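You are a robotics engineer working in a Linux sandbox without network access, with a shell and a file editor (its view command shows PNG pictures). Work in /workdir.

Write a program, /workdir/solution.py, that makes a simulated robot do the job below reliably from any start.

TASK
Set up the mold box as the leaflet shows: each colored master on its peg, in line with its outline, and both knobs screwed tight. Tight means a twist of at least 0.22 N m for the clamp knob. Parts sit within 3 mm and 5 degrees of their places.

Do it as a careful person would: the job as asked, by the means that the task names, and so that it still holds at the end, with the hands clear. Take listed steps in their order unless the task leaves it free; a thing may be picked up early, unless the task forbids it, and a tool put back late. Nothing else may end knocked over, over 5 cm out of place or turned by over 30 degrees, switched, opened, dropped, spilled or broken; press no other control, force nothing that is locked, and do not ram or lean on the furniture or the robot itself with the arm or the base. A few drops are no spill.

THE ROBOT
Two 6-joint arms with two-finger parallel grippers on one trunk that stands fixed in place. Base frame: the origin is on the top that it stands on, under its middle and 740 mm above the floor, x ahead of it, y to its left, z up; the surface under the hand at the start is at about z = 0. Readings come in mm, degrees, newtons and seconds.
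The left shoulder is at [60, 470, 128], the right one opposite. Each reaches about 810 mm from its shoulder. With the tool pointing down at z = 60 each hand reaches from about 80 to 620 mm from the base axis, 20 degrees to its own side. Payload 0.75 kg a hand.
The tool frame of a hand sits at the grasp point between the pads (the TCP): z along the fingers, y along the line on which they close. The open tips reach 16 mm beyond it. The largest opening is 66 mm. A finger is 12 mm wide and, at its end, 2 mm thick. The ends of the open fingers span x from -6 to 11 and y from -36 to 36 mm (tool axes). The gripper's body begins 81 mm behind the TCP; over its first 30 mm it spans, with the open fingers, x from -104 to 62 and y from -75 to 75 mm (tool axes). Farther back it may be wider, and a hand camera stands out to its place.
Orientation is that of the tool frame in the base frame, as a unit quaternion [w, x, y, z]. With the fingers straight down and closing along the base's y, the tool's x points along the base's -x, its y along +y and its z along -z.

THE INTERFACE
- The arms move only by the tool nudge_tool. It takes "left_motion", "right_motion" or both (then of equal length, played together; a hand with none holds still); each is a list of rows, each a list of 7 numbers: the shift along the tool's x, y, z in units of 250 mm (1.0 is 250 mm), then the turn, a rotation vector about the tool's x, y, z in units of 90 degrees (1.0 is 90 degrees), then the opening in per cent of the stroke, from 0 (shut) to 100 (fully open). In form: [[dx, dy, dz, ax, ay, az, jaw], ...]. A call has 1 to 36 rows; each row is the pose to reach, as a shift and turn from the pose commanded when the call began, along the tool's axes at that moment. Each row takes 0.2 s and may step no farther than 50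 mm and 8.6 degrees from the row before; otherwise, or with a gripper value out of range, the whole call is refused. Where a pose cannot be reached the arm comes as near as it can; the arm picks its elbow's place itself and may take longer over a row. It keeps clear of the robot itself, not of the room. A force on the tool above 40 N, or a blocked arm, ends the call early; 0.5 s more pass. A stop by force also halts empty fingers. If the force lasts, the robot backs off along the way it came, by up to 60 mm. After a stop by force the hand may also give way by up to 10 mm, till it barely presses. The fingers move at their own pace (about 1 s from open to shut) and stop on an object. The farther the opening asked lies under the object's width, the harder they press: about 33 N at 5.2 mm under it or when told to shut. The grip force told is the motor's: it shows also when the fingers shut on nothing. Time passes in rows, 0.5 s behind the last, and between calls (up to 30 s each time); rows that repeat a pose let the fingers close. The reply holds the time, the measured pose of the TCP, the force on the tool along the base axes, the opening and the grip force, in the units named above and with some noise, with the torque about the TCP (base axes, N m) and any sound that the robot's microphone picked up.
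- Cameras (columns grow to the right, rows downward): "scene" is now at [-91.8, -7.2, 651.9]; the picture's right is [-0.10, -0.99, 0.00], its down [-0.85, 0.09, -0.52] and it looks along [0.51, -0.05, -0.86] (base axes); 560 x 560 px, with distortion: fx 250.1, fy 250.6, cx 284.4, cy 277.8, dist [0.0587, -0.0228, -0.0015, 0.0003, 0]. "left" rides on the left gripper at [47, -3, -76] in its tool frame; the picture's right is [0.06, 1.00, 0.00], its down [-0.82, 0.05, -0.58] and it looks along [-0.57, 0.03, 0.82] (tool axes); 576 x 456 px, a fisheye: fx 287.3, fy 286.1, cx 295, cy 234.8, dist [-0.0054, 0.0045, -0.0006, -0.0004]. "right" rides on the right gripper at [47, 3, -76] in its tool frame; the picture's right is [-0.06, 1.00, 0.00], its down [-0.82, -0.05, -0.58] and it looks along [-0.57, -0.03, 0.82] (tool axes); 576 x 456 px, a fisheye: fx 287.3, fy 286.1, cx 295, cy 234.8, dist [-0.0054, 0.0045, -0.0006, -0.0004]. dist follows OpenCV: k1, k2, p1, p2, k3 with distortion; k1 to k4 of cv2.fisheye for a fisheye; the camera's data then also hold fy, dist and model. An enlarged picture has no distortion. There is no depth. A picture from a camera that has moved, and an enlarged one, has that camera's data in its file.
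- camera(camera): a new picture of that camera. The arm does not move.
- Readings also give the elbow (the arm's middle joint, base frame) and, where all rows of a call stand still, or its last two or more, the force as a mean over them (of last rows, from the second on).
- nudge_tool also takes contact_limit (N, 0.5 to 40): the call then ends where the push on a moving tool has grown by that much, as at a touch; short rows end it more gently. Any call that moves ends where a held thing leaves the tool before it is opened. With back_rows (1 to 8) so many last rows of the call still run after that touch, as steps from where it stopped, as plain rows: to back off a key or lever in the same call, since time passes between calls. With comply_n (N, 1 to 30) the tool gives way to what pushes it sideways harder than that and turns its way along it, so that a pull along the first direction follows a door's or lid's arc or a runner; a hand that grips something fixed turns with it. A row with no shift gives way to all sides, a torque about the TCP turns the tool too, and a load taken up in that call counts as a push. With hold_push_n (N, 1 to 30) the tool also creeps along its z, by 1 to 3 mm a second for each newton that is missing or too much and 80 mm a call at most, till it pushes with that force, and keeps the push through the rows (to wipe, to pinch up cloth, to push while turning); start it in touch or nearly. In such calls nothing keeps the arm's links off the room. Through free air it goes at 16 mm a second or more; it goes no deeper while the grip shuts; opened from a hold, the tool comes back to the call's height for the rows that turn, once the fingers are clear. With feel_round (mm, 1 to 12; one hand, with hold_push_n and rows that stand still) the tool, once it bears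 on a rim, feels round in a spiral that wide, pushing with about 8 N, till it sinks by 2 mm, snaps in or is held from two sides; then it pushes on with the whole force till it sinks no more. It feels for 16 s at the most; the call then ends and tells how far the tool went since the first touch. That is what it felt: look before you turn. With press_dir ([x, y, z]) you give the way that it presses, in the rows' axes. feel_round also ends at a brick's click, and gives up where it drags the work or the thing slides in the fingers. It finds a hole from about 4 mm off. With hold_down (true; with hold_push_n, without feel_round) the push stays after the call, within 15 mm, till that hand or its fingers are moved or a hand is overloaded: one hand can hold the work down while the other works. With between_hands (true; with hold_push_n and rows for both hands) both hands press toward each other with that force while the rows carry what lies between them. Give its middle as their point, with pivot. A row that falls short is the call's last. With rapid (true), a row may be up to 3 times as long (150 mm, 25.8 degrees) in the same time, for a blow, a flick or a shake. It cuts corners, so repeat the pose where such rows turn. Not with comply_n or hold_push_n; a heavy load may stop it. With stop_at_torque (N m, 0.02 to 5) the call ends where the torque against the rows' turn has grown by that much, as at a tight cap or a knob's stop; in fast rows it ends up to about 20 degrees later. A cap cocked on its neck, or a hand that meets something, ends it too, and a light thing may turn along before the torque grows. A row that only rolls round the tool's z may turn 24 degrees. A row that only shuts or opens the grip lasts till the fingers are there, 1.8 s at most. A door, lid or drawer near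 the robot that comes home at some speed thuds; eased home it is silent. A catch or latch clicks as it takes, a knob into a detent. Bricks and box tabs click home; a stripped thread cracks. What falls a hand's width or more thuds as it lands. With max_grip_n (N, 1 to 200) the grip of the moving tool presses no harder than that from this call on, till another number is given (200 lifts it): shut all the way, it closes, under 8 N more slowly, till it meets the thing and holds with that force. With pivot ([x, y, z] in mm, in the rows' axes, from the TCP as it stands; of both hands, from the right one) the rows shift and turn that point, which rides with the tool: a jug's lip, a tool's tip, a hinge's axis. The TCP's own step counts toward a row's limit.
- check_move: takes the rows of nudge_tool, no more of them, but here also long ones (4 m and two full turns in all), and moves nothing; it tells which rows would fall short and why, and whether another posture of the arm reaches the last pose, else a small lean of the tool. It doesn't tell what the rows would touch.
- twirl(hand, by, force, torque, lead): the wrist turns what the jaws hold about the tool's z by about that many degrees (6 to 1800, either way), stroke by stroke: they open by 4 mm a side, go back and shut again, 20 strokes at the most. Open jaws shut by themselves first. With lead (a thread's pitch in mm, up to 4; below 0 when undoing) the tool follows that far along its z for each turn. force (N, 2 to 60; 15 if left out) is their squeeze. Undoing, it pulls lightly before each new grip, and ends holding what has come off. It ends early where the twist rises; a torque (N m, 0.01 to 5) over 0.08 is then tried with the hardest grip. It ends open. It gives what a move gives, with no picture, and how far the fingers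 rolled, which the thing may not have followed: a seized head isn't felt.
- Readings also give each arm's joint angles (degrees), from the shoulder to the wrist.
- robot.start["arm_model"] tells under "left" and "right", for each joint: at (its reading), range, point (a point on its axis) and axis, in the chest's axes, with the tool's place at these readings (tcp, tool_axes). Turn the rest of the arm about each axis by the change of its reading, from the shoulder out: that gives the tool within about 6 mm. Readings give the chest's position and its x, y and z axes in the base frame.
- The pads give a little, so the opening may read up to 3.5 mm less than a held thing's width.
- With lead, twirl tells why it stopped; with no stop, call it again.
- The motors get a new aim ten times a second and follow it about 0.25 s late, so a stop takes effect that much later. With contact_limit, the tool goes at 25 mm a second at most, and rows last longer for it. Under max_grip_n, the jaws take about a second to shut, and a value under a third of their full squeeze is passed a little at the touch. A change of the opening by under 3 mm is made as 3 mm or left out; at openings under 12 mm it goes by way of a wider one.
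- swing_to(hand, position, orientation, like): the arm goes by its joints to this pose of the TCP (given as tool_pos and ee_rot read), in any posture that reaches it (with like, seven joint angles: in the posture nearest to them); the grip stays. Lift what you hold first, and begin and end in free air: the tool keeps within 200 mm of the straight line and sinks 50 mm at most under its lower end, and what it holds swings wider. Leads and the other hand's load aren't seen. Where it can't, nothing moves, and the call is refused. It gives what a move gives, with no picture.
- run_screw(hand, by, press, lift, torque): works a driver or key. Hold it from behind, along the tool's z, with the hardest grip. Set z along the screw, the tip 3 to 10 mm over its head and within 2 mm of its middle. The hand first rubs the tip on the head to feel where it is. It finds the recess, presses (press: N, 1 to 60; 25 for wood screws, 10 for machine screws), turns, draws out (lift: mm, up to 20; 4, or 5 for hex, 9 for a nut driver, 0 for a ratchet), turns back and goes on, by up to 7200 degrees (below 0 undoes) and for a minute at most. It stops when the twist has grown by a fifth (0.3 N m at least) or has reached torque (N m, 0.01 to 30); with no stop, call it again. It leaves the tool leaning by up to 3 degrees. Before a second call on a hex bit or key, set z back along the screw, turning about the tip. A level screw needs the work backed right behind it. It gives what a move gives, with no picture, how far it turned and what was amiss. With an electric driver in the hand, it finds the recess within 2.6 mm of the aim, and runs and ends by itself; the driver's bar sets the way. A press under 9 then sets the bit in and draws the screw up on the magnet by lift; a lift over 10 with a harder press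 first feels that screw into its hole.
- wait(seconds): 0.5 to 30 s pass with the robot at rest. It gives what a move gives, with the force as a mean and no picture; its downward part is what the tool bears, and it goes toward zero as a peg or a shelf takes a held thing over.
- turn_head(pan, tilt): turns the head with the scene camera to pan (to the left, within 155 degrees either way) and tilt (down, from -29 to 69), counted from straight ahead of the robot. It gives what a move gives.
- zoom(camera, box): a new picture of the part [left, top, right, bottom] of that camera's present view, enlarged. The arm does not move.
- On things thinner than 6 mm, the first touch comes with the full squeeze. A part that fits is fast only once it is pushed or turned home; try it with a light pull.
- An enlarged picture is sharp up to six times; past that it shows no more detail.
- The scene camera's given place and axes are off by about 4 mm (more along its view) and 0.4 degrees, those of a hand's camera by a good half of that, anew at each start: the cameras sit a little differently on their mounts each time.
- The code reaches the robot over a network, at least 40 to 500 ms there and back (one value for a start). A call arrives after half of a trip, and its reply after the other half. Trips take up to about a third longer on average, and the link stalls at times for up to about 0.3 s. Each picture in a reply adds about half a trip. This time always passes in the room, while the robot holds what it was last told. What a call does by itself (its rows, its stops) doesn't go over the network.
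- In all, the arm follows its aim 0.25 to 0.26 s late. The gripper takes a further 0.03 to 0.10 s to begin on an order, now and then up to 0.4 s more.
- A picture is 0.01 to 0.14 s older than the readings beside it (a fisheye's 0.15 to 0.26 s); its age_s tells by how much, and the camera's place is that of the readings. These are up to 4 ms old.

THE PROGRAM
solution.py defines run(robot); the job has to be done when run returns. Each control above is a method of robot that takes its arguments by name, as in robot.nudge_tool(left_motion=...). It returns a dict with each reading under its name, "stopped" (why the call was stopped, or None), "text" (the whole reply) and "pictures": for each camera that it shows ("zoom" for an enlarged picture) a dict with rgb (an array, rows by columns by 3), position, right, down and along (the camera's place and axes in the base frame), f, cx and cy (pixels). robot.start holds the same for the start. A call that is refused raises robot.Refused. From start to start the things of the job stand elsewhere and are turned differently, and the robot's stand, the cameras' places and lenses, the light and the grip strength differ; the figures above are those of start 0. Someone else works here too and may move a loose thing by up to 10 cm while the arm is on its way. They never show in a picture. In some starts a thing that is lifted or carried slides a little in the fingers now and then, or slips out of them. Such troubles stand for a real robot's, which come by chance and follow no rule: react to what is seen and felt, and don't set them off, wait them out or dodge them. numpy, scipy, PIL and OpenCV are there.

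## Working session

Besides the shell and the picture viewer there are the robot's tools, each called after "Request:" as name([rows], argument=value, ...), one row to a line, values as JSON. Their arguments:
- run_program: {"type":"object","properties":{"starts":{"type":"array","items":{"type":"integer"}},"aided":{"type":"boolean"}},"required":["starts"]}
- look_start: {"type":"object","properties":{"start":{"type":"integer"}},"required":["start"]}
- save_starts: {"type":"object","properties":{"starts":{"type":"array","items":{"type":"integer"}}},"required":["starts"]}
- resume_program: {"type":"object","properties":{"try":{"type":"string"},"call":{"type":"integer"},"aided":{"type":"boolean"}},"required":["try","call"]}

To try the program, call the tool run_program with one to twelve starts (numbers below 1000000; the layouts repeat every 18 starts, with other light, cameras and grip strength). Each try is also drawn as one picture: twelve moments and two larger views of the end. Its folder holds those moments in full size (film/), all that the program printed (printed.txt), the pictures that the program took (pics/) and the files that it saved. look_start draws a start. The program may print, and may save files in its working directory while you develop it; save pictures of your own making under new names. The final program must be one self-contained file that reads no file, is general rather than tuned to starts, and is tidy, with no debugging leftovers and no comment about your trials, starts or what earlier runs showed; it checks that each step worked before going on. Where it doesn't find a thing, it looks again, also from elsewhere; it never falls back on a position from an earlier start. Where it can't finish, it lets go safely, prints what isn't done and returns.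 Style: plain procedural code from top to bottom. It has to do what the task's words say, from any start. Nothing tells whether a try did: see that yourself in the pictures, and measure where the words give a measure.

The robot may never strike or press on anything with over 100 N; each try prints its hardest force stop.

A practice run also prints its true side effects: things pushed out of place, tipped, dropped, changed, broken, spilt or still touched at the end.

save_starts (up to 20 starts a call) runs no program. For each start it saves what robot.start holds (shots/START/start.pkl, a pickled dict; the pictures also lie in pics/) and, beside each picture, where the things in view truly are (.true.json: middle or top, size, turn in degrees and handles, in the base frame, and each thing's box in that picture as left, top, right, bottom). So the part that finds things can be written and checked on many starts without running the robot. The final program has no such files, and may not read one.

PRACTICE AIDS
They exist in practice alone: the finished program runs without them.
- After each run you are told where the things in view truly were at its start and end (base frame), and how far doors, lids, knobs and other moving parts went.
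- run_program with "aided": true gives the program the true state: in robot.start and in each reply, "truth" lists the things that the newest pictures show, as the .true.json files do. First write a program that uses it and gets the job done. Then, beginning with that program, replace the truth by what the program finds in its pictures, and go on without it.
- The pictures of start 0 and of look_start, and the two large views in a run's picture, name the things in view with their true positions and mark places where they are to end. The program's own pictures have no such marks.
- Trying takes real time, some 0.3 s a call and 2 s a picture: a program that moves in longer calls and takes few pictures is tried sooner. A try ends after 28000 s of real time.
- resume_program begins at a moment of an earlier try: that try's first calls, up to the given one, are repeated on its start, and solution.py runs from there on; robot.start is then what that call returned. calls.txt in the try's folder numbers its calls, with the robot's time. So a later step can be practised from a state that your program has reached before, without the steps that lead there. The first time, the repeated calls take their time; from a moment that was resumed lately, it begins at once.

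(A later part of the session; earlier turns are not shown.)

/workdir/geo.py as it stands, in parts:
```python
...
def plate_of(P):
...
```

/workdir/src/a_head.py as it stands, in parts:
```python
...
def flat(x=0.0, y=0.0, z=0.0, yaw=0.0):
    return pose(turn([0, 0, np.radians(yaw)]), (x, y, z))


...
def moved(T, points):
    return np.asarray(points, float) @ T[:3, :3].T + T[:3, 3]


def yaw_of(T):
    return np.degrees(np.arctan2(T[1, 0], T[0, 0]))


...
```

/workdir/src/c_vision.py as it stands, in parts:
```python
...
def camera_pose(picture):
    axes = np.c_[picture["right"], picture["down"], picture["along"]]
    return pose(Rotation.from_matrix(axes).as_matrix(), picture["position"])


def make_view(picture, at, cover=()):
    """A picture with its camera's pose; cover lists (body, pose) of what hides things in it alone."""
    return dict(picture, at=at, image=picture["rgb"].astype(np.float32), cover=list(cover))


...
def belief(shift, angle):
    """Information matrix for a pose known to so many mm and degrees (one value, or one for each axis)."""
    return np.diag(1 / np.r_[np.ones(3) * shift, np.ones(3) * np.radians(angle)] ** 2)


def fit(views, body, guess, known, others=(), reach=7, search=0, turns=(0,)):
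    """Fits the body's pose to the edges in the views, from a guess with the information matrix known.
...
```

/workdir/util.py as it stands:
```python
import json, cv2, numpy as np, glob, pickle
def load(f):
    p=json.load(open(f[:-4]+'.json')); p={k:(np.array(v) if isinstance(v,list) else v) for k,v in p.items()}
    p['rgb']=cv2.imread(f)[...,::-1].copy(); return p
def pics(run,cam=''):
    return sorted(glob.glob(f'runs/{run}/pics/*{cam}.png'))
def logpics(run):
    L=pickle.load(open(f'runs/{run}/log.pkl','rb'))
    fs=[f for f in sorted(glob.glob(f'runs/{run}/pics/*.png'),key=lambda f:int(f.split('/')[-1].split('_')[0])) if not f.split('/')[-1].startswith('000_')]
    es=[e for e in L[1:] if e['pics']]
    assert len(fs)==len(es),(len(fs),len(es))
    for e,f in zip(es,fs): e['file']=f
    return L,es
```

```bash
cd /workdir; cat > t15.py <<'E'
from geo import *
PP=pickle.load(open('PP.pkl','rb')); B=plate_of(PP); out={}
for i in range(18):
    s=pickle.load(open(f'shots/{i}/start.pkl','rb')); p=s['pictures']['scene']; v=make_view(p,camera_pose(p))
    r=fit([v],B,flat(265,0,0,-90),belief([40,40,.1],[.1,.1,10]),search=90,turns=(-8,-4,0,4,8),reach=6); T=r['at']; out[i]=T
    d=lambda P,s:np.hypot(*(moved(T,P)[:2]-(60,470*s)))
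    th=json.load(open(f'shots/{i}/pics/000_scene.true.json'))['things']
    print(i,'%.2f'%r['share'],T[:2,3].round(),round(yaw_of(T),1),'L: star %d farwall %d rwall %d rstud %d | R: heart %d bar %d lwall %d lstud %d'%(d([34,22,0],1),d([0,54,0],1),d([74,0,0],1),d([102,0,0],1),d([-34,24,0],-1),d([0,-57,0],-1),d([-74,0,0],-1),d([-102,0,0],-1)),
     [(t['name'][:4],int(np.hypot(t['centre'][0]-60,t['centre'][1]-470)),int(np.hypot(t['centre'][0]-60,t['centre'][1]+470))) for t in th if 'knob' in t['name'] or ('master' in t['name'] and t['centre'][1]>-60)], set(tuple(t['size']) for t in th)==set(tuple(t['size']) for t in json.load(open('shots/0/pics/000_scene.true.json'))['things']))
pickle.dump(out,open('plates.pkl','wb'))
E
python3 t15.py | tr -d "'"
```

```text
0 0.83 [243.   6.] -89.8 L: star 538 farwall 521 rwall 568 rstud 595 | R: heart 550 bar 492 lwall 579 lstud 606 [(clam, 167, 774), (clam, 420, 788)] True
1 0.67 [277. -48.] -90.1 L: star 601 farwall 584 rwall 630 rstud 656 | R: heart 515 bar 451 lwall 541 lstud 567 [(star, 540, 636), (clam, 645, 563), (clam, 443, 749)] True
2 0.86 [280.  57.] -89.6 L: star 508 farwall 495 rwall 534 rstud 560 | R: heart 611 bar 550 lwall 639 lstud 665 [(star, 662, 586), (clam, 463, 845), (clam, 323, 635)] True
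3 0.86 [300. -48.] -89.6 L: star 610 farwall 595 rwall 638 rstud 665 | R: heart 526 bar 459 lwall 550 lstud 575 [(drop, 499, 460), (clam, 449, 883), (clam, 608, 608)] True
4 0.76 [288.  52.] -89.7 L: star 516 farwall 503 rwall 542 rstud 567 | R: heart 610 bar 549 lwall 638 lstud 664 [(star, 516, 431), (clam, 502, 959), (clam, 523, 689)] True
5 0.68 [283.   3.] -90.0 L: star 557 farwall 542 rwall 584 rstud 610 | R: heart 564 bar 501 lwall 590 lstud 616 [(clam, 330, 662), (clam, 524, 700)] True
6 0.76 [297. -52.] -90.5 L: star 613 farwall 598 rwall 641 rstud 667 | R: heart 521 bar 455 lwall 546 lstud 571 [(star, 462, 658), (clam, 643, 570), (clam, 518, 450)] True
7 0.86 [296. -49.] -90.1 L: star 609 farwall 594 rwall 637 rstud 663 | R: heart 524 bar 457 lwall 548 lstud 573 [(star, 469, 477), (clam, 437, 916), (clam, 371, 585)] True
8 0.76 [281.  48.] -89.3 L: star 516 farwall 502 rwall 543 rstud 569 | R: heart 603 bar 542 lwall 631 lstud 657 [(star, 504, 660), (clam, 144, 797), (clam, 578, 668)] True
9 0.80 [237.  -0.] -89.8 L: star 542 farwall 523 rwall 572 rstud 599 | R: heart 542 bar 484 lwall 571 lstud 598 [(clam, 277, 933), (clam, 374, 788)] True
10 0.79 [284.   5.] -90.1 L: star 556 farwall 541 rwall 583 rstud 609 | R: heart 566 bar 504 lwall 593 lstud 619 [(drop, 422, 525), (clam, 237, 738), (clam, 509, 639)] True
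11 0.86 [237. -98.] -89.7 L: star 633 farwall 612 rwall 666 rstud 693 | R: heart 453 bar 390 lwall 479 lstud 505 [(clam, 573, 573), (clam, 299, 667)] True
12 0.82 [291.  50.] -89.4 L: star 519 farwall 507 rwall 545 rstud 571 | R: heart 609 bar 547 lwall 636 lstud 662 [(drop, 442, 513), (hexa, 557, 631), (clam, 446, 921), (clam, 300, 656)] True
13 0.79 [286.  54.] -89.5 L: star 513 farwall 500 rwall 539 rstud 565 | R: heart 611 bar 550 lwall 639 lstud 665 [(star, 447, 801), (drop, 633, 544), (clam, 579, 606), (clam, 498, 981)] True
14 0.76 [279. -54.] -90.1 L: star 607 farwall 590 rwall 636 rstud 663 | R: heart 511 bar 446 lwall 536 lstud 562 [(clam, 344, 614), (clam, 374, 864)] True
15 0.76 [299.  51.] -89.7 L: star 522 farwall 510 rwall 547 rstud 572 | R: heart 614 bar 551 lwall 641 lstud 667 [(hexa, 487, 453), (clam, 401, 561), (clam, 498, 998)] True
16 0.79 [248. -52.] -90.0 L: star 594 farwall 575 rwall 625 rstud 651 | R: heart 499 bar 437 lwall 526 lstud 552 [(clam, 512, 618), (clam, 318, 628)] True
17 0.77 [235.  -3.] -89.5 L: star 543 farwall 524 rwall 574 rstud 601 | R: heart 539 bar 481 lwall 568 lstud 595 [(clam, 444, 500), (clam, 361, 851)] True
```

```bash
cd /workdir && ls && cat src/a_head.py src/b_shapes.py src/c_vision.py
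```

```text
PP.pkl
dev0.py
geo.py
kin.py
m.py
mont.py
pics
plateobs.pkl
plates.pkl
plot.py
pobs.pkl
runs
shots
solution.py
src
start0
t1.py
t10.py
t11.py
t12.py
t13.py
t14.py
t15.py
t2.py
t3.py
t4.py
t5.py
t6.py
t7.py
t8.py
t9.py
util.py
import cv2
import numpy as np
from scipy.ndimage import gaussian_filter1d
from scipy.spatial import ConvexHull
from scipy.spatial.transform import Rotation


# ---------------------------------------------------------------- poses (4 x 4, mm)

def pose(R=None, p=(0, 0, 0)):
    T = np.eye(4)
    T[:3, 3] = p
    if R is not None:
        T[:3, :3] = R
    return T


def turn(vector):
    return Rotation.from_rotvec(vector).as_matrix()


def turn_of(R):
    return Rotation.from_matrix(R[:3, :3]).as_rotvec()


def flat(x=0.0, y=0.0, z=0.0, yaw=0.0):
    return pose(turn([0, 0, np.radians(yaw)]), (x, y, z))


def inv(T):
    return pose(T[:3, :3].T, -T[:3, :3].T @ T[:3, 3])


def moved(T, points):
    return np.asarray(points, float) @ T[:3, :3].T + T[:3, 3]


def yaw_of(T):
    return np.degrees(np.arctan2(T[1, 0], T[0, 0]))


def tilt_of(T):
    return np.degrees(np.arccos(np.clip(T[2, 2], -1, 1)))


def wrap(angle, period=360.0):
    return (angle + period / 2) % period - period / 2


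def gap(T, goal):
    """Shift and turn (base axes, about T's origin) that take T to the goal."""
    return np.r_[goal[:3, 3] - T[:3, 3], turn_of(goal[:3, :3] @ T[:3, :3].T)]


def stepped(T, step):
    return pose(turn(step[3:]) @ T[:3, :3], T[:3, 3] + step[:3])


def length(v):
    return float(np.linalg.norm(v))


def unit(v):
    return v / (np.linalg.norm(v, axis=-1, keepdims=True) + 1e-12)


# ---------------------------------------------------------------- shapes of the things

COLOURS = {
    "table": (190, 165, 115), "plate": (115, 122, 128), "floor": (205, 208, 200),
    "long wall": (210, 210, 203), "short wall": (50, 100, 195), "frame": (210, 110, 30),
    "wood": (75, 52, 40), "knob": (50, 50, 52), "heart": (215, 115, 150), "star": (205, 170, 30),
    "drop": (100, 55, 150), "hexagon": (45, 125, 55), "unknown": (np.nan,) * 3,
}


def ring(radius, n, start=0.0):
    a = np.radians(start + np.arange(n) * 360 / n)
    return np.c_[np.cos(a), np.sin(a)] * np.reshape(radius, (-1, 1))


def rectangle(x0, x1, y0, y1):
    return np.array([(x0, y0), (x1, y0), (x1, y1), (x0, y1)], float)


def mirrored(half):
    """A closed outline from its right half, listed from the bottom to the top."""
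    half = np.array(half, float)
    return np.vstack([half, half[-2:0:-1] * (-1, 1)])


def at_height(outline, z):
    return np.c_[outline, np.full(len(outline), float(z))]


def new_body():
    return {"solids": [], "edges": [], "inks": []}


def add_solid(body, points, colour):
    planes = np.unique(ConvexHull(points).equations.round(5), axis=0)
    body["solids"].append((planes, np.array(COLOURS[colour], float), np.array(points, float)))


def add_block(body, outline, z0, z1, colour):
    add_solid(body, np.vstack([at_height(outline, z0), at_height(outline, z1)]), colour)


def add_edges(body, starts, ends, ink="unknown"):
    """Edges to fit; with an ink they are printed lines."""
    body["edges"] += list(zip(starts, ends))
    body["inks"] += [COLOURS[ink]] * len(starts)


def add_loop(body, points, ink="unknown"):
    add_edges(body, points, np.roll(points, -1, axis=0), ink)


def add_prism_edges(body, one, other):
    add_loop(body, one)
    add_loop(body, other)
    add_edges(body, one, other)


# ---------------------------------------------------------------- pictures and edge fitting

TONE = np.array([[0.29, 0.29, 0.29], [0.71, -0.71, 0.0], [0.41, 0.41, -0.82]])


def camera_pose(picture):
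    axes = np.c_[picture["right"], picture["down"], picture["along"]]
    return pose(Rotation.from_matrix(axes).as_matrix(), picture["position"])


def make_view(picture, at, cover=()):
    """A picture with its camera's pose; cover lists (body, pose) of what hides things in it alone."""
    return dict(picture, at=at, image=picture["rgb"].astype(np.float32), cover=list(cover))


def project(view, points):
    x, y, z = np.moveaxis(moved(inv(view["at"]), points), -1, 0)
    k = view.get("dist", np.zeros(5))
    if view.get("model") == "fisheye":
        r = np.hypot(x, y) + 1e-9
        a = np.arctan2(r, z)
        s = a * (1 + k[0] * a ** 2 + k[1] * a ** 4 + k[2] * a ** 6 + k[3] * a ** 8) / r
        x, y = x * s, y * s
    else:
        x, y = x / np.maximum(z, 1), y / np.maximum(z, 1)
        r2 = np.minimum(x * x + y * y, 3)
        s = 1 + k[0] * r2 + k[1] * r2 ** 2 + k[4] * r2 ** 3
        x, y = (x * s + 2 * k[2] * x * y + k[3] * (r2 + 2 * x * x),
                y * s + k[2] * (r2 + 2 * y * y) + 2 * k[3] * x * y)
    return np.stack([view["f"] * x + view["cx"], view.get("fy", view["f"]) * y + view["cy"]], -1)


def on_level(view, pixel, z, near=(250, 0)):
    """The point at height z that a pixel shows."""
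    p = np.array([near[0], near[1], z], float)
    for _ in range(25):
        here, dx, dy = project(view, p + np.array([(0, 0, 0), (1, 0, 0), (0, 1, 0)]))
        p[:2] += np.clip(np.linalg.lstsq(np.c_[dx - here, dy - here], pixel - here, rcond=None)[0], -150, 150)
    return p


def cast(origin, targets, bodies):
    """For rays through the targets: how far along they first hit a body, and the colour expected there."""
    rays = targets - origin
    reach = np.full(len(rays), np.inf)
    colour = np.tile(np.array(COLOURS["table"], float), (len(rays), 1))
    for body, T in bodies:
        start, ways = moved(inv(T), origin), rays @ T[:3, :3]
        for planes, paint, _ in body["solids"]:
            slope = ways @ planes[:, :3].T
            t = -(planes[:, :3] @ start + planes[:, 3]) / np.where(np.abs(slope) < 1e-9, 1e-9, slope)
            entry = np.where(slope < 0, t, -np.inf)
            enter, leave = entry.max(1), np.where(slope >= 0, t, np.inf).min(1)
            hit = (enter < leave) & (enter > 0) & (enter < reach)
            upward = (planes[:, :3] @ T[2, :3])[entry[hit].argmax(1)]
            reach[hit] = enter[hit]
            colour[hit] = paint * (0.62 + 0.38 * np.clip(upward, 0, 1))[:, None]
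    return reach, colour


def edge_points(view, body, T, others, spacing=5.0):
    """Points on the body's edges that this view should show, with the colours on their two sides."""
    ends = np.array(body["edges"])
    seen = project(view, moved(T, ends))
    size = np.linalg.norm(seen[:, 1] - seen[:, 0], axis=1)
    count = np.where(size < 4, 0, np.clip(size // spacing, 1, 60)).astype(int)
    edge = np.repeat(np.arange(len(ends)), count)
    part = (np.arange(len(edge)) - np.repeat(np.cumsum(count) - count, count) + 0.5) / count[edge]
    way = ends[edge, 1] - ends[edge, 0]
    local = ends[edge, 0] + way * part[:, None]
    point, way, eye = moved(T, local), unit(way @ T[:3, :3].T), view["at"][:3, 3]
    far = np.linalg.norm(point - eye, axis=1)
    aside = unit(np.cross(point - eye, way)) * (far / view["f"])[:, None]
    pixel = project(view, point)
    along = unit(project(view, point + 0.1 * way) - pixel)
    normal = np.c_[-along[:, 1], along[:, 0]]
    aside /= np.sum((project(view, point + aside) - pixel) * normal, axis=1, keepdims=True) + 1e-9
    rows, columns = view["image"].shape[:2]
    keep = (pixel > 4).all(1) & (pixel < (columns - 5, rows - 5)).all(1)
    if view.get("model") == "fisheye":
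        keep &= np.hypot(pixel[:, 0] - view["cx"], pixel[:, 1] - view["cy"]) < 0.52 * columns
    rays = np.concatenate([point + aside * k for k in (0, -1.0, -3.2, 1.0, 3.2)])
    reach, colour = cast(eye, rays, [(body, T)] + list(others) + view["cover"])
    colour = colour.reshape(5, -1, 3)
    ink = np.array(body["inks"], float)[edge]
    printed = ~np.isnan(ink[:, 0])
    low, high = np.where(printed[:, None], ink, colour[1]), colour[3]
    with np.errstate(invalid="ignore"):
        keep &= (1 - reach[:len(edge)]) * far < 0.4
        keep &= (np.abs(colour[1] - colour[2]).max(1) < 12) & (np.abs(colour[3] - colour[4]).max(1) < 12)
        keep &= np.linalg.norm(np.log((high + 15) / (low + 15)) @ TONE.T, axis=1) > 0.1
    found = dict(edge=edge, part=part, local=local, pixel=pixel, normal=normal, low=low, high=high, printed=printed)
    return {name: values[keep] for name, values in found.items()}


def colours_at(image, pixels):
    pixels = pixels.astype(np.float32)
    return cv2.remap(image, pixels[..., 0], pixels[..., 1], cv2.INTER_LINEAR, borderMode=cv2.BORDER_REPLICATE)


def likeness(points, low, high):
    """0 to 1: how well the colours seen on the two sides (points by trials) match the expected ones."""
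    seen_low, seen_high = np.log(low + 15) @ TONE.T, np.log(high + 15) @ TONE.T
    want_low, want_high = (np.log(points[side] + 15)[:, None] @ TONE.T for side in ("low", "high"))
    seen, want = seen_high - seen_low, want_high - want_low
    strength = np.clip(np.sum(seen * want, -1) / np.sum(want * want, -1) / 0.55, 0, 1)
    agreement = np.clip(np.sum(unit(seen) * unit(want), -1), 0, 1) ** 2
    off = 0
    for seen, want in ((seen_low, want_low), (seen_high, want_high)):
        colourful = np.linalg.norm(want[..., 1:], axis=-1)
        off = off + np.sum((seen - want)[..., 1:] ** 2, -1) / (0.3 + 0.45 * colourful) ** 2
        off = off + (np.maximum(np.abs(seen[..., 0] - want[..., 0] + 0.1) - 0.55, 0) / 0.25) ** 2
    return strength * agreement * np.exp(-off / 2)


def best_shift(view, points, T, reach, turns):
    """Slides and turns the body in the level plane, up to reach mm; gives the pose where its edges match best."""
    some = {name: values[::max(1, len(values) // 180)] for name, values in points.items()}
    image = cv2.GaussianBlur(view["image"], (0, 0), 1.3)
    point = moved(T, some["local"])
    middle, side = point.mean(0), 3.5 * some["normal"][:, None]
    step = max(2.8 * np.median(np.linalg.norm(point - view["at"][:3, 3], axis=1)) / view["f"], reach / 18)
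    steps = np.arange(-np.ceil(reach / step), np.ceil(reach / step) + 1) * step
    shifts = np.stack(np.meshgrid(steps, steps, [0]), -1).reshape(-1, 3)
    printed, best = some["printed"][:, None, None], (-1, T)
    for angle in turns:
        spin = flat(*middle, angle) @ flat(*-middle)
        tried = project(view, moved(spin, point)[:, None] + shifts)
        before, on, after = (colours_at(image, tried + side * k) for k in (-1, 0, 1))
        score = likeness(some, np.where(printed, on, before), np.where(printed, (before + after) / 2, after)).mean(0)
        score *= 1 - 0.05 * np.sum(shifts ** 2, 1) / reach ** 2
        if score.max() > best[0]:
            best = (score.max(), flat(*shifts[score.argmax()]) @ spin @ T)
    return best[1]


def find_edges(view, points, reach):
    """Across each expected edge: the places of the edges in the picture, and how like the expected one each is."""
    t = np.arange(-reach - 4, reach + 5.0)
    normal = points["normal"][:, None]
    line = points["pixel"][:, None] + t[:, None] * normal
    along = normal[..., ::-1] * (1, -1)
    profile = sum(colours_at(view["image"], line + along * k) for k in (-1.3, 0, 1.3)) / 3
    sharp, soft = (gaussian_filter1d(profile, s, axis=1, mode="nearest") for s in (0.6, 1.2))
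    printed = points["printed"][:, None, None]

    def by(values, k):
        return np.roll(values, -k, axis=1)

    low = np.where(printed, sharp, by(sharp, -2))
    high = np.where(printed, (by(sharp, -4) + by(sharp, 4)) / 2, by(sharp, 2))
    change = np.where(printed, (by(soft, -3) + by(soft, 3)) / 2 - soft, by(sharp, 1) - by(sharp, -1))
    way = unit((points["high"] - points["low"]) @ TONE.T) @ TONE
    answer = np.sum(change * way[:, None], -1)
    before, after = by(answer, -1), by(answer, 1)
    peak = (answer > before) & (answer >= after) & (answer > 2) & (np.abs(t) <= reach)
    place = t + np.clip((after - before) / np.maximum(2 * (2 * answer - before - after), 1e-6), -0.5, 0.5)
    return place, np.where(peak, likeness(points, low, high), 0)


def edge_slopes(view, points, T):
    """How far each point lies across its edge from where it was expected, and how the pose changes that."""
    point = moved(T, points["local"])
    pixel = project(view, point)
    slope = np.stack([np.sum((project(view, point + d) - pixel) * points["normal"], 1) / 0.05
                      for d in np.eye(3) * 0.05], 1)
    return np.sum((pixel - points["pixel"]) * points["normal"], 1), np.c_[slope, np.cross(point - T[:3, 3], slope)]


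def belief(shift, angle):
    """Information matrix for a pose known to so many mm and degrees (one value, or one for each axis)."""
    return np.diag(1 / np.r_[np.ones(3) * shift, np.ones(3) * np.radians(angle)] ** 2)


def fit(views, body, guess, known, others=(), reach=7, search=0, turns=(0,)):
    """Fits the body's pose to the edges in the views, from a guess with the information matrix known.

    Gives the pose, the share of the expected edge points that were found, their number and the information."""
    T, share, number, information = guess, 0.0, 0, known
    if search:
        points = edge_points(views[0], body, T, others)
        if len(points["edge"]) < 12:
            return {"at": T, "share": 0.0, "number": 0, "known": known}
        T = best_shift(views[0], points, T, search, turns)
    for span, widths in ((reach, np.geomspace(reach / 2, 1.2, 5)), (3, (1.5, 1.0, 0.8, 0.8))):
        seen = [(view, edge_points(view, body, T, others)) for view in views]
        seen = [(view, points, *find_edges(view, points, span)) for view, points in seen if len(points["edge"])]
        for width in widths:
            information, pull, number, expected = known.copy(), known @ gap(T, guess), 0, 1e-9
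            for view, points, place, like in seen:
                off, slopes = edge_slopes(view, points, T)
                miss = place - off[:, None]
                weight = like * np.exp(-(miss / width) ** 2 / 2)
                pick = np.arange(len(off)), weight.argmax(1)
                weighted = slopes.T * weight[pick] / max(width, 1.0) ** 2
                information += weighted @ slopes
                pull += weighted @ miss[pick]
                number += int(np.sum((like[pick] > 0.2) & (np.abs(miss[pick]) < 1.3)))
                expected += len(off)
            T, share = stepped(T, np.linalg.solve(information, pull)), number / expected
    return {"at": T, "share": share, "number": number, "known": information}
```

```bash
cd /workdir && cat geo.py kin.py dev0.py util.py m.py
```

```text
exec(open('src/a_head.py').read()+open('src/b_shapes.py').read()+open('src/c_vision.py').read())
from util import *
np.set_printoptions(precision=2,suppress=True,linewidth=200)
def overlay(view,items,others=(),scale=1,allpts=False):
    im=cv2.resize(view['rgb'],None,fx=scale,fy=scale,interpolation=cv2.INTER_CUBIC)
    for k,(body,T) in enumerate(items):
        pts=edge_points(view,body,T,list(others)+[x for j,x in enumerate(items) if j!=k])
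        if not len(pts['edge']): continue
        place,like=find_edges(view,pts,3); ok=((like>.2)&(abs(place)<1.3)).any(1)
        for p,o in zip(pts['pixel'],ok): cv2.circle(im,tuple(np.round(((p+.5)*scale-.5)*16).astype(int)),16,(0,255,0) if o else (255,0,0),-1,cv2.LINE_AA,4)
    return im
def tile(ims,cols,out):
    H=max(i.shape[0] for i in ims); W=max(i.shape[1] for i in ims); M=np.zeros(((len(ims)+cols-1)//cols*H,cols*W,3),'u1')
    for k,i in enumerate(ims): M[k//cols*H:k//cols*H+i.shape[0],k%cols*W:k%cols*W+i.shape[1]]=i
    cv2.imwrite(out,M[...,::-1])
def bundle(build,P,free,obs,known=None,rounds=3):
    """obs: list of [view,T,others]; optimises P[free] and poses."""
    known=belief(1e3,1e3) if known is None else known
    for rnd in range(rounds):
        B=build(P); E0=np.array(B['edges']); dE=[]
        for n in free:
            Q=dict(P); Q[n]+=1e-2; dE.append((np.array(build(Q)['edges'])-E0)/1e-2)
        dE=np.array(dE); H=np.eye(len(free))/2**2; g=np.zeros(len(free)); rs=[]
        for o in obs:
            view,T,others=o; o[1]=T=fit([view],B,T,known,others,reach=4)['at']
            pts=edge_points(view,B,T,others); place,like=find_edges(view,pts,5)
            wd=2.0 if rnd<rounds-2 else 1.0
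            w=like*np.exp(-(place/wd)**2/2); k=np.arange(len(w)),w.argmax(1); r=place[k]; w=w[k]
            _,J=edge_slopes(view,pts,T)
            d=dE[:,pts['edge'],0]*(1-pts['part'])[:,None]+dE[:,pts['edge'],1]*pts['part'][:,None]
            A=np.einsum('pnk,nk->np',d@T[:3,:3].T,J[:,:3])
            JJ=np.linalg.inv(J.T*w@J+known); AJ=A.T*w@J
            H+=A.T*w@A-AJ@JJ@AJ.T; g+=A.T*w@r-AJ@JJ@(J.T*w@r); rs.append(np.sqrt((w*r*r).sum()/w.sum()))
        d=np.linalg.solve(H,g)
        for n,x in zip(free,d): P[n]+=x
    sd=np.sqrt(np.diag(np.linalg.inv(H)))
    print('rms px',np.mean(rs).round(2),' '.join(f'{n}={P[n]:.2f}({s:.2f})' for n,s in zip(free,sd)))
    return P
def plate_of(P):
    b=new_body()
    o=rectangle(-P['L'],P['L'],-P['W'],P['W']); add_block(b,o,0,10,'plate'); add_prism_edges(b,at_height(o,0),at_height(o,10))
    o=rectangle(-P['l'],P['l'],-P['w'],P['w']); add_block(b,o,10,P['z'],'floor'); add_loop(b,at_height(o,P['z'])); add_loop(b,at_height(o,10))
    for s in (1,-1):
        pr=np.array([(P['r0'],10),(P['r0'],P['rz0']),(P['r1'],P['rz1']),(P['r2'],P['rz1']),(P['r2'],10)])*(s,1)
        one,two=np.c_[np.full(5,-P['rl']),pr],np.c_[np.full(5,P['rl']),pr]; add_solid(b,np.vstack([one,two]),'plate'); add_prism_edges(b,one,two)
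        for t in (1,-1):
            pr=np.array([(P['s0'],10),(P['s0'],P['sz0']),(P['s1'],P['sz1']),(P['s2'],P['sz1']),(P['s2'],10)])*(t,1)
            one,two=(np.c_[pr[:,0],np.full(5,s*P[k]),pr[:,1]] for k in('sy0','sy1')); add_solid(b,np.vstack([one,two]),'plate'); add_prism_edges(b,one,two)
        add_block(b,ring(3.3,8)+(s*102.5,0),10,75,'unknown')
    O={'heart':mirrored([(P[f'hx{i}'],P[f'hy{i}']) for i in range(8)])+(P['hX'],0),
       'drop':mirrored([(P[f'dx{i}'],P[f'dy{i}']) for i in range(6)])+(P['dX'],0),
       'star':ring([P['sR'],P['sr']]*5,10,90)+(P['sX'],P['sY']),'hexagon':ring(P['xR'],6)+(P['xX'],P['xY'])}
    for n,o in O.items(): add_loop(b,at_height(o,P['z']+P['ink']),n)
    for c in ((-34.5,24.5),(34.5,23),(-34.5,-27),(34.5,-24.5)): add_block(b,ring(5.3,8)+c,16,24,'unknown')
    return b
PP=dict(L=125.,W=80.,l=70.3,w=50.2,z=16.,ink=0.,r0=59.,rz0=16.,r1=61.,rz1=19.,r2=67.,rl=50.,s0=96.,sz0=16.,s1=98.,sz1=19.,s2=104.,sy0=50.,sy1=59.,hX=-34.5,dX=-34.5,sR=22.4,sr=12.5,sX=34.3,sY=22.9,xR=19.75,xX=34.3,xY=-24.6)
for i,(x,y) in enumerate([(401,332),(438,297),(469,263),(480,227),(471,196),(446,183),(419,186),(401,206)]): PP[f'hx{i}']=(x-401)/4.025; PP[f'hy{i}']=(351-y)/4.025
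for i,(x,y) in enumerate([(401,525),(432,519),(455,497),(463,467),(455,436),(401,369)]): PP[f'dx{i}']=(x-401)/4.025; PP[f'dy{i}']=(351-y)/4.025
import numpy as np
from scipy.spatial.transform import Rotation as Rot
def pose(R=None,p=(0,0,0)):
    T=np.eye(4); T[:3,3]=p
    if R is not None: T[:3,:3]=R
    return T
def rot(w): return Rot.from_rotvec(w).as_matrix()
def arm_of(start,h):
    m=start['arm_model'][h]; J=[0,1,3,4,5,6]; c=np.array(start['chest position'])
    ax=np.array(m['axis'])[J]; ax/=np.linalg.norm(ax,axis=1)[:,None]
    return dict(at=np.radians(m['at'])[J],point=np.array(m['point'])[J]+c,axis=ax,tool=pose(Rot.from_matrix(np.array(m['tool_axes']).T).as_matrix(),np.array(m['tcp'])+c),range=np.radians(m['range'])[J])
def fk(a,q):
    T=np.eye(4); ax=[]; pt=[]
    for i in range(6):
        ax.append(T[:3,:3]@a['axis'][i]); pt.append(T[:3,:3]@a['point'][i]+T[:3,3])
        R=rot(a['axis'][i]*(q[i]-a['at'][i])); T=T@pose(R,a['point'][i]-R@a['point'][i])
    T=T@a['tool']; ax=np.array(ax); pt=np.array(pt)
    return T,np.vstack([np.cross(ax,T[:3,3]-pt).T,ax.T]),pt,ax
def ik(a,T,q):
    q=np.array(q,float)
    for _ in range(20):
        F,J,_,_=fk(a,q); e=np.r_[T[:3,3]-F[:3,3],Rot.from_matrix(T[:3,:3]@F[:3,:3].T).as_rotvec()]
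        d=np.linalg.solve(J,e); q+=np.clip(d,-.3,.3)
        if abs(d).max()<1e-7: break
    return q
import numpy as np, cv2, pickle, time
from scipy.spatial.transform import Rotation as Rot
def R_of(q): return Rot.from_quat([q[1],q[2],q[3],q[0]]).as_matrix()
def down(yaw,tx=0,ty=0): return Rot.from_euler('xy',[tx,ty],degrees=True).as_matrix()@Rot.from_euler('z',yaw,degrees=True).as_matrix()@np.diag([-1.,1,-1])
LOG=[]
class W:
    def __init__(s,robot):
        s.robot=robot; s.r=robot.start; s.n=0; s.jaw={'left':100,'right':100}; s.cmd={h:s.pose(h) for h in s.jaw}
        LOG.append({a:b for a,b in s.r.items() if a!='pictures'})
    def call(s,name,tag=None,**k):
        r=getattr(s.robot,name)(**k); s.n+=1
        e={a:b for a,b in r.items() if a!='pictures'}; e['n']=s.n; e['name']=name; e['args']=k; e['tag']=tag
        e['pics']={c:{a:b for a,b in p.items() if a!='rgb'} for c,p in r['pictures'].items()}
        if 'left_tool_pos' in r: s.r=r
        e['last']={a:b for a,b in s.r.items() if a not in('pictures','text')}; e['cmd']=dict(s.cmd)
        if r.get('stopped'): print('STOP',s.n,r['stopped'])
        LOG.append(e); return r
    def pose(s,h): return np.array(s.r[h+'_tool_pos']),R_of(s.r[h+'_ee_rot'])
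    def swing(s,h,p,R):
        q=Rot.from_matrix(R).as_quat(); s.cmd[h]=(np.array(p,float),R)
        return s.call('swing_to',hand=h,position=list(map(float,p)),orientation=[q[3],q[0],q[1],q[2]])
    def path(s,h,poses,tag=None,**k):
        p0,R0=s.cmd[h]; s.cmd[h]=(np.array(poses[-1][0],float),poses[-1][1])
        return s.call('nudge_tool',tag,**{h+'_motion':[list(R0.T@(p-p0)/250)+list(Rot.from_matrix(R0.T@R).as_rotvec(degrees=True)/90)+[s.jaw[h]] for p,R in poses]},**k)
    def goto(s,h,p,R,jaw=None,step=30,tag=None,**k):
        if jaw is not None: s.jaw[h]=jaw
        p0,R0=s.cmd[h]; d=np.array(p)-p0; w=Rot.from_matrix(R0.T@R).as_rotvec()
        n=int(max(np.linalg.norm(d)/step,np.degrees(np.linalg.norm(w))/8))+1
        return s.path(h,[(p0+d*(i+1)/n,R0@Rot.from_rotvec(w*(i+1)/n).as_matrix()) for i in range(n)],tag,**k)
    def zoom(s,cam,c,half,tag=None):
        return s.call('zoom',tag,camera=cam,box=[c[0]-half,c[1]-half,c[0]+half,c[1]+half])
    def save(s): pickle.dump(LOG,open('log.pkl','wb'))
def run(robot):
    w=W(robot)
    try: main(w,robot)
    finally: w.save()
import json, cv2, numpy as np, glob, pickle
def load(f):
    p=json.load(open(f[:-4]+'.json')); p={k:(np.array(v) if isinstance(v,list) else v) for k,v in p.items()}
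    p['rgb']=cv2.imread(f)[...,::-1].copy(); return p
def pics(run,cam=''):
    return sorted(glob.glob(f'runs/{run}/pics/*{cam}.png'))
def logpics(run):
    L=pickle.load(open(f'runs/{run}/log.pkl','rb'))
    fs=[f for f in sorted(glob.glob(f'runs/{run}/pics/*.png'),key=lambda f:int(f.split('/')[-1].split('_')[0])) if not f.split('/')[-1].startswith('000_')]
    es=[e for e in L[1:] if e['pics']]
    assert len(fs)==len(es),(len(fs),len(es))
    for e,f in zip(es,fs): e['file']=f
    return L,es
import sys, cv2, numpy as np
out=sys.argv[1]; cols=int(sys.argv[2]); sc=float(sys.argv[3]); fs=sys.argv[4:]
ims=[cv2.imread(f) for f in fs]
ims=[cv2.resize(i,None,fx=sc,fy=sc,interpolation=cv2.INTER_AREA if sc<1 else cv2.INTER_CUBIC) for i in ims]
H=max(i.shape[0] for i in ims); W=max(i.shape[1] for i in ims)
rows=(len(ims)+cols-1)//cols
M=np.zeros((rows*H,cols*W,3),np.uint8)
for k,(i,f) in enumerate(zip(ims,fs)):
    i=i.copy(); cv2.putText(i,f.split('/')[-1][:-4],(3,14),0,0.45,(0,0,255),1)
    M[k//cols*H:k//cols*H+i.shape[0],k%cols*W:k%cols*W+i.shape[1]]=i
cv2.imwrite(out,M)
```

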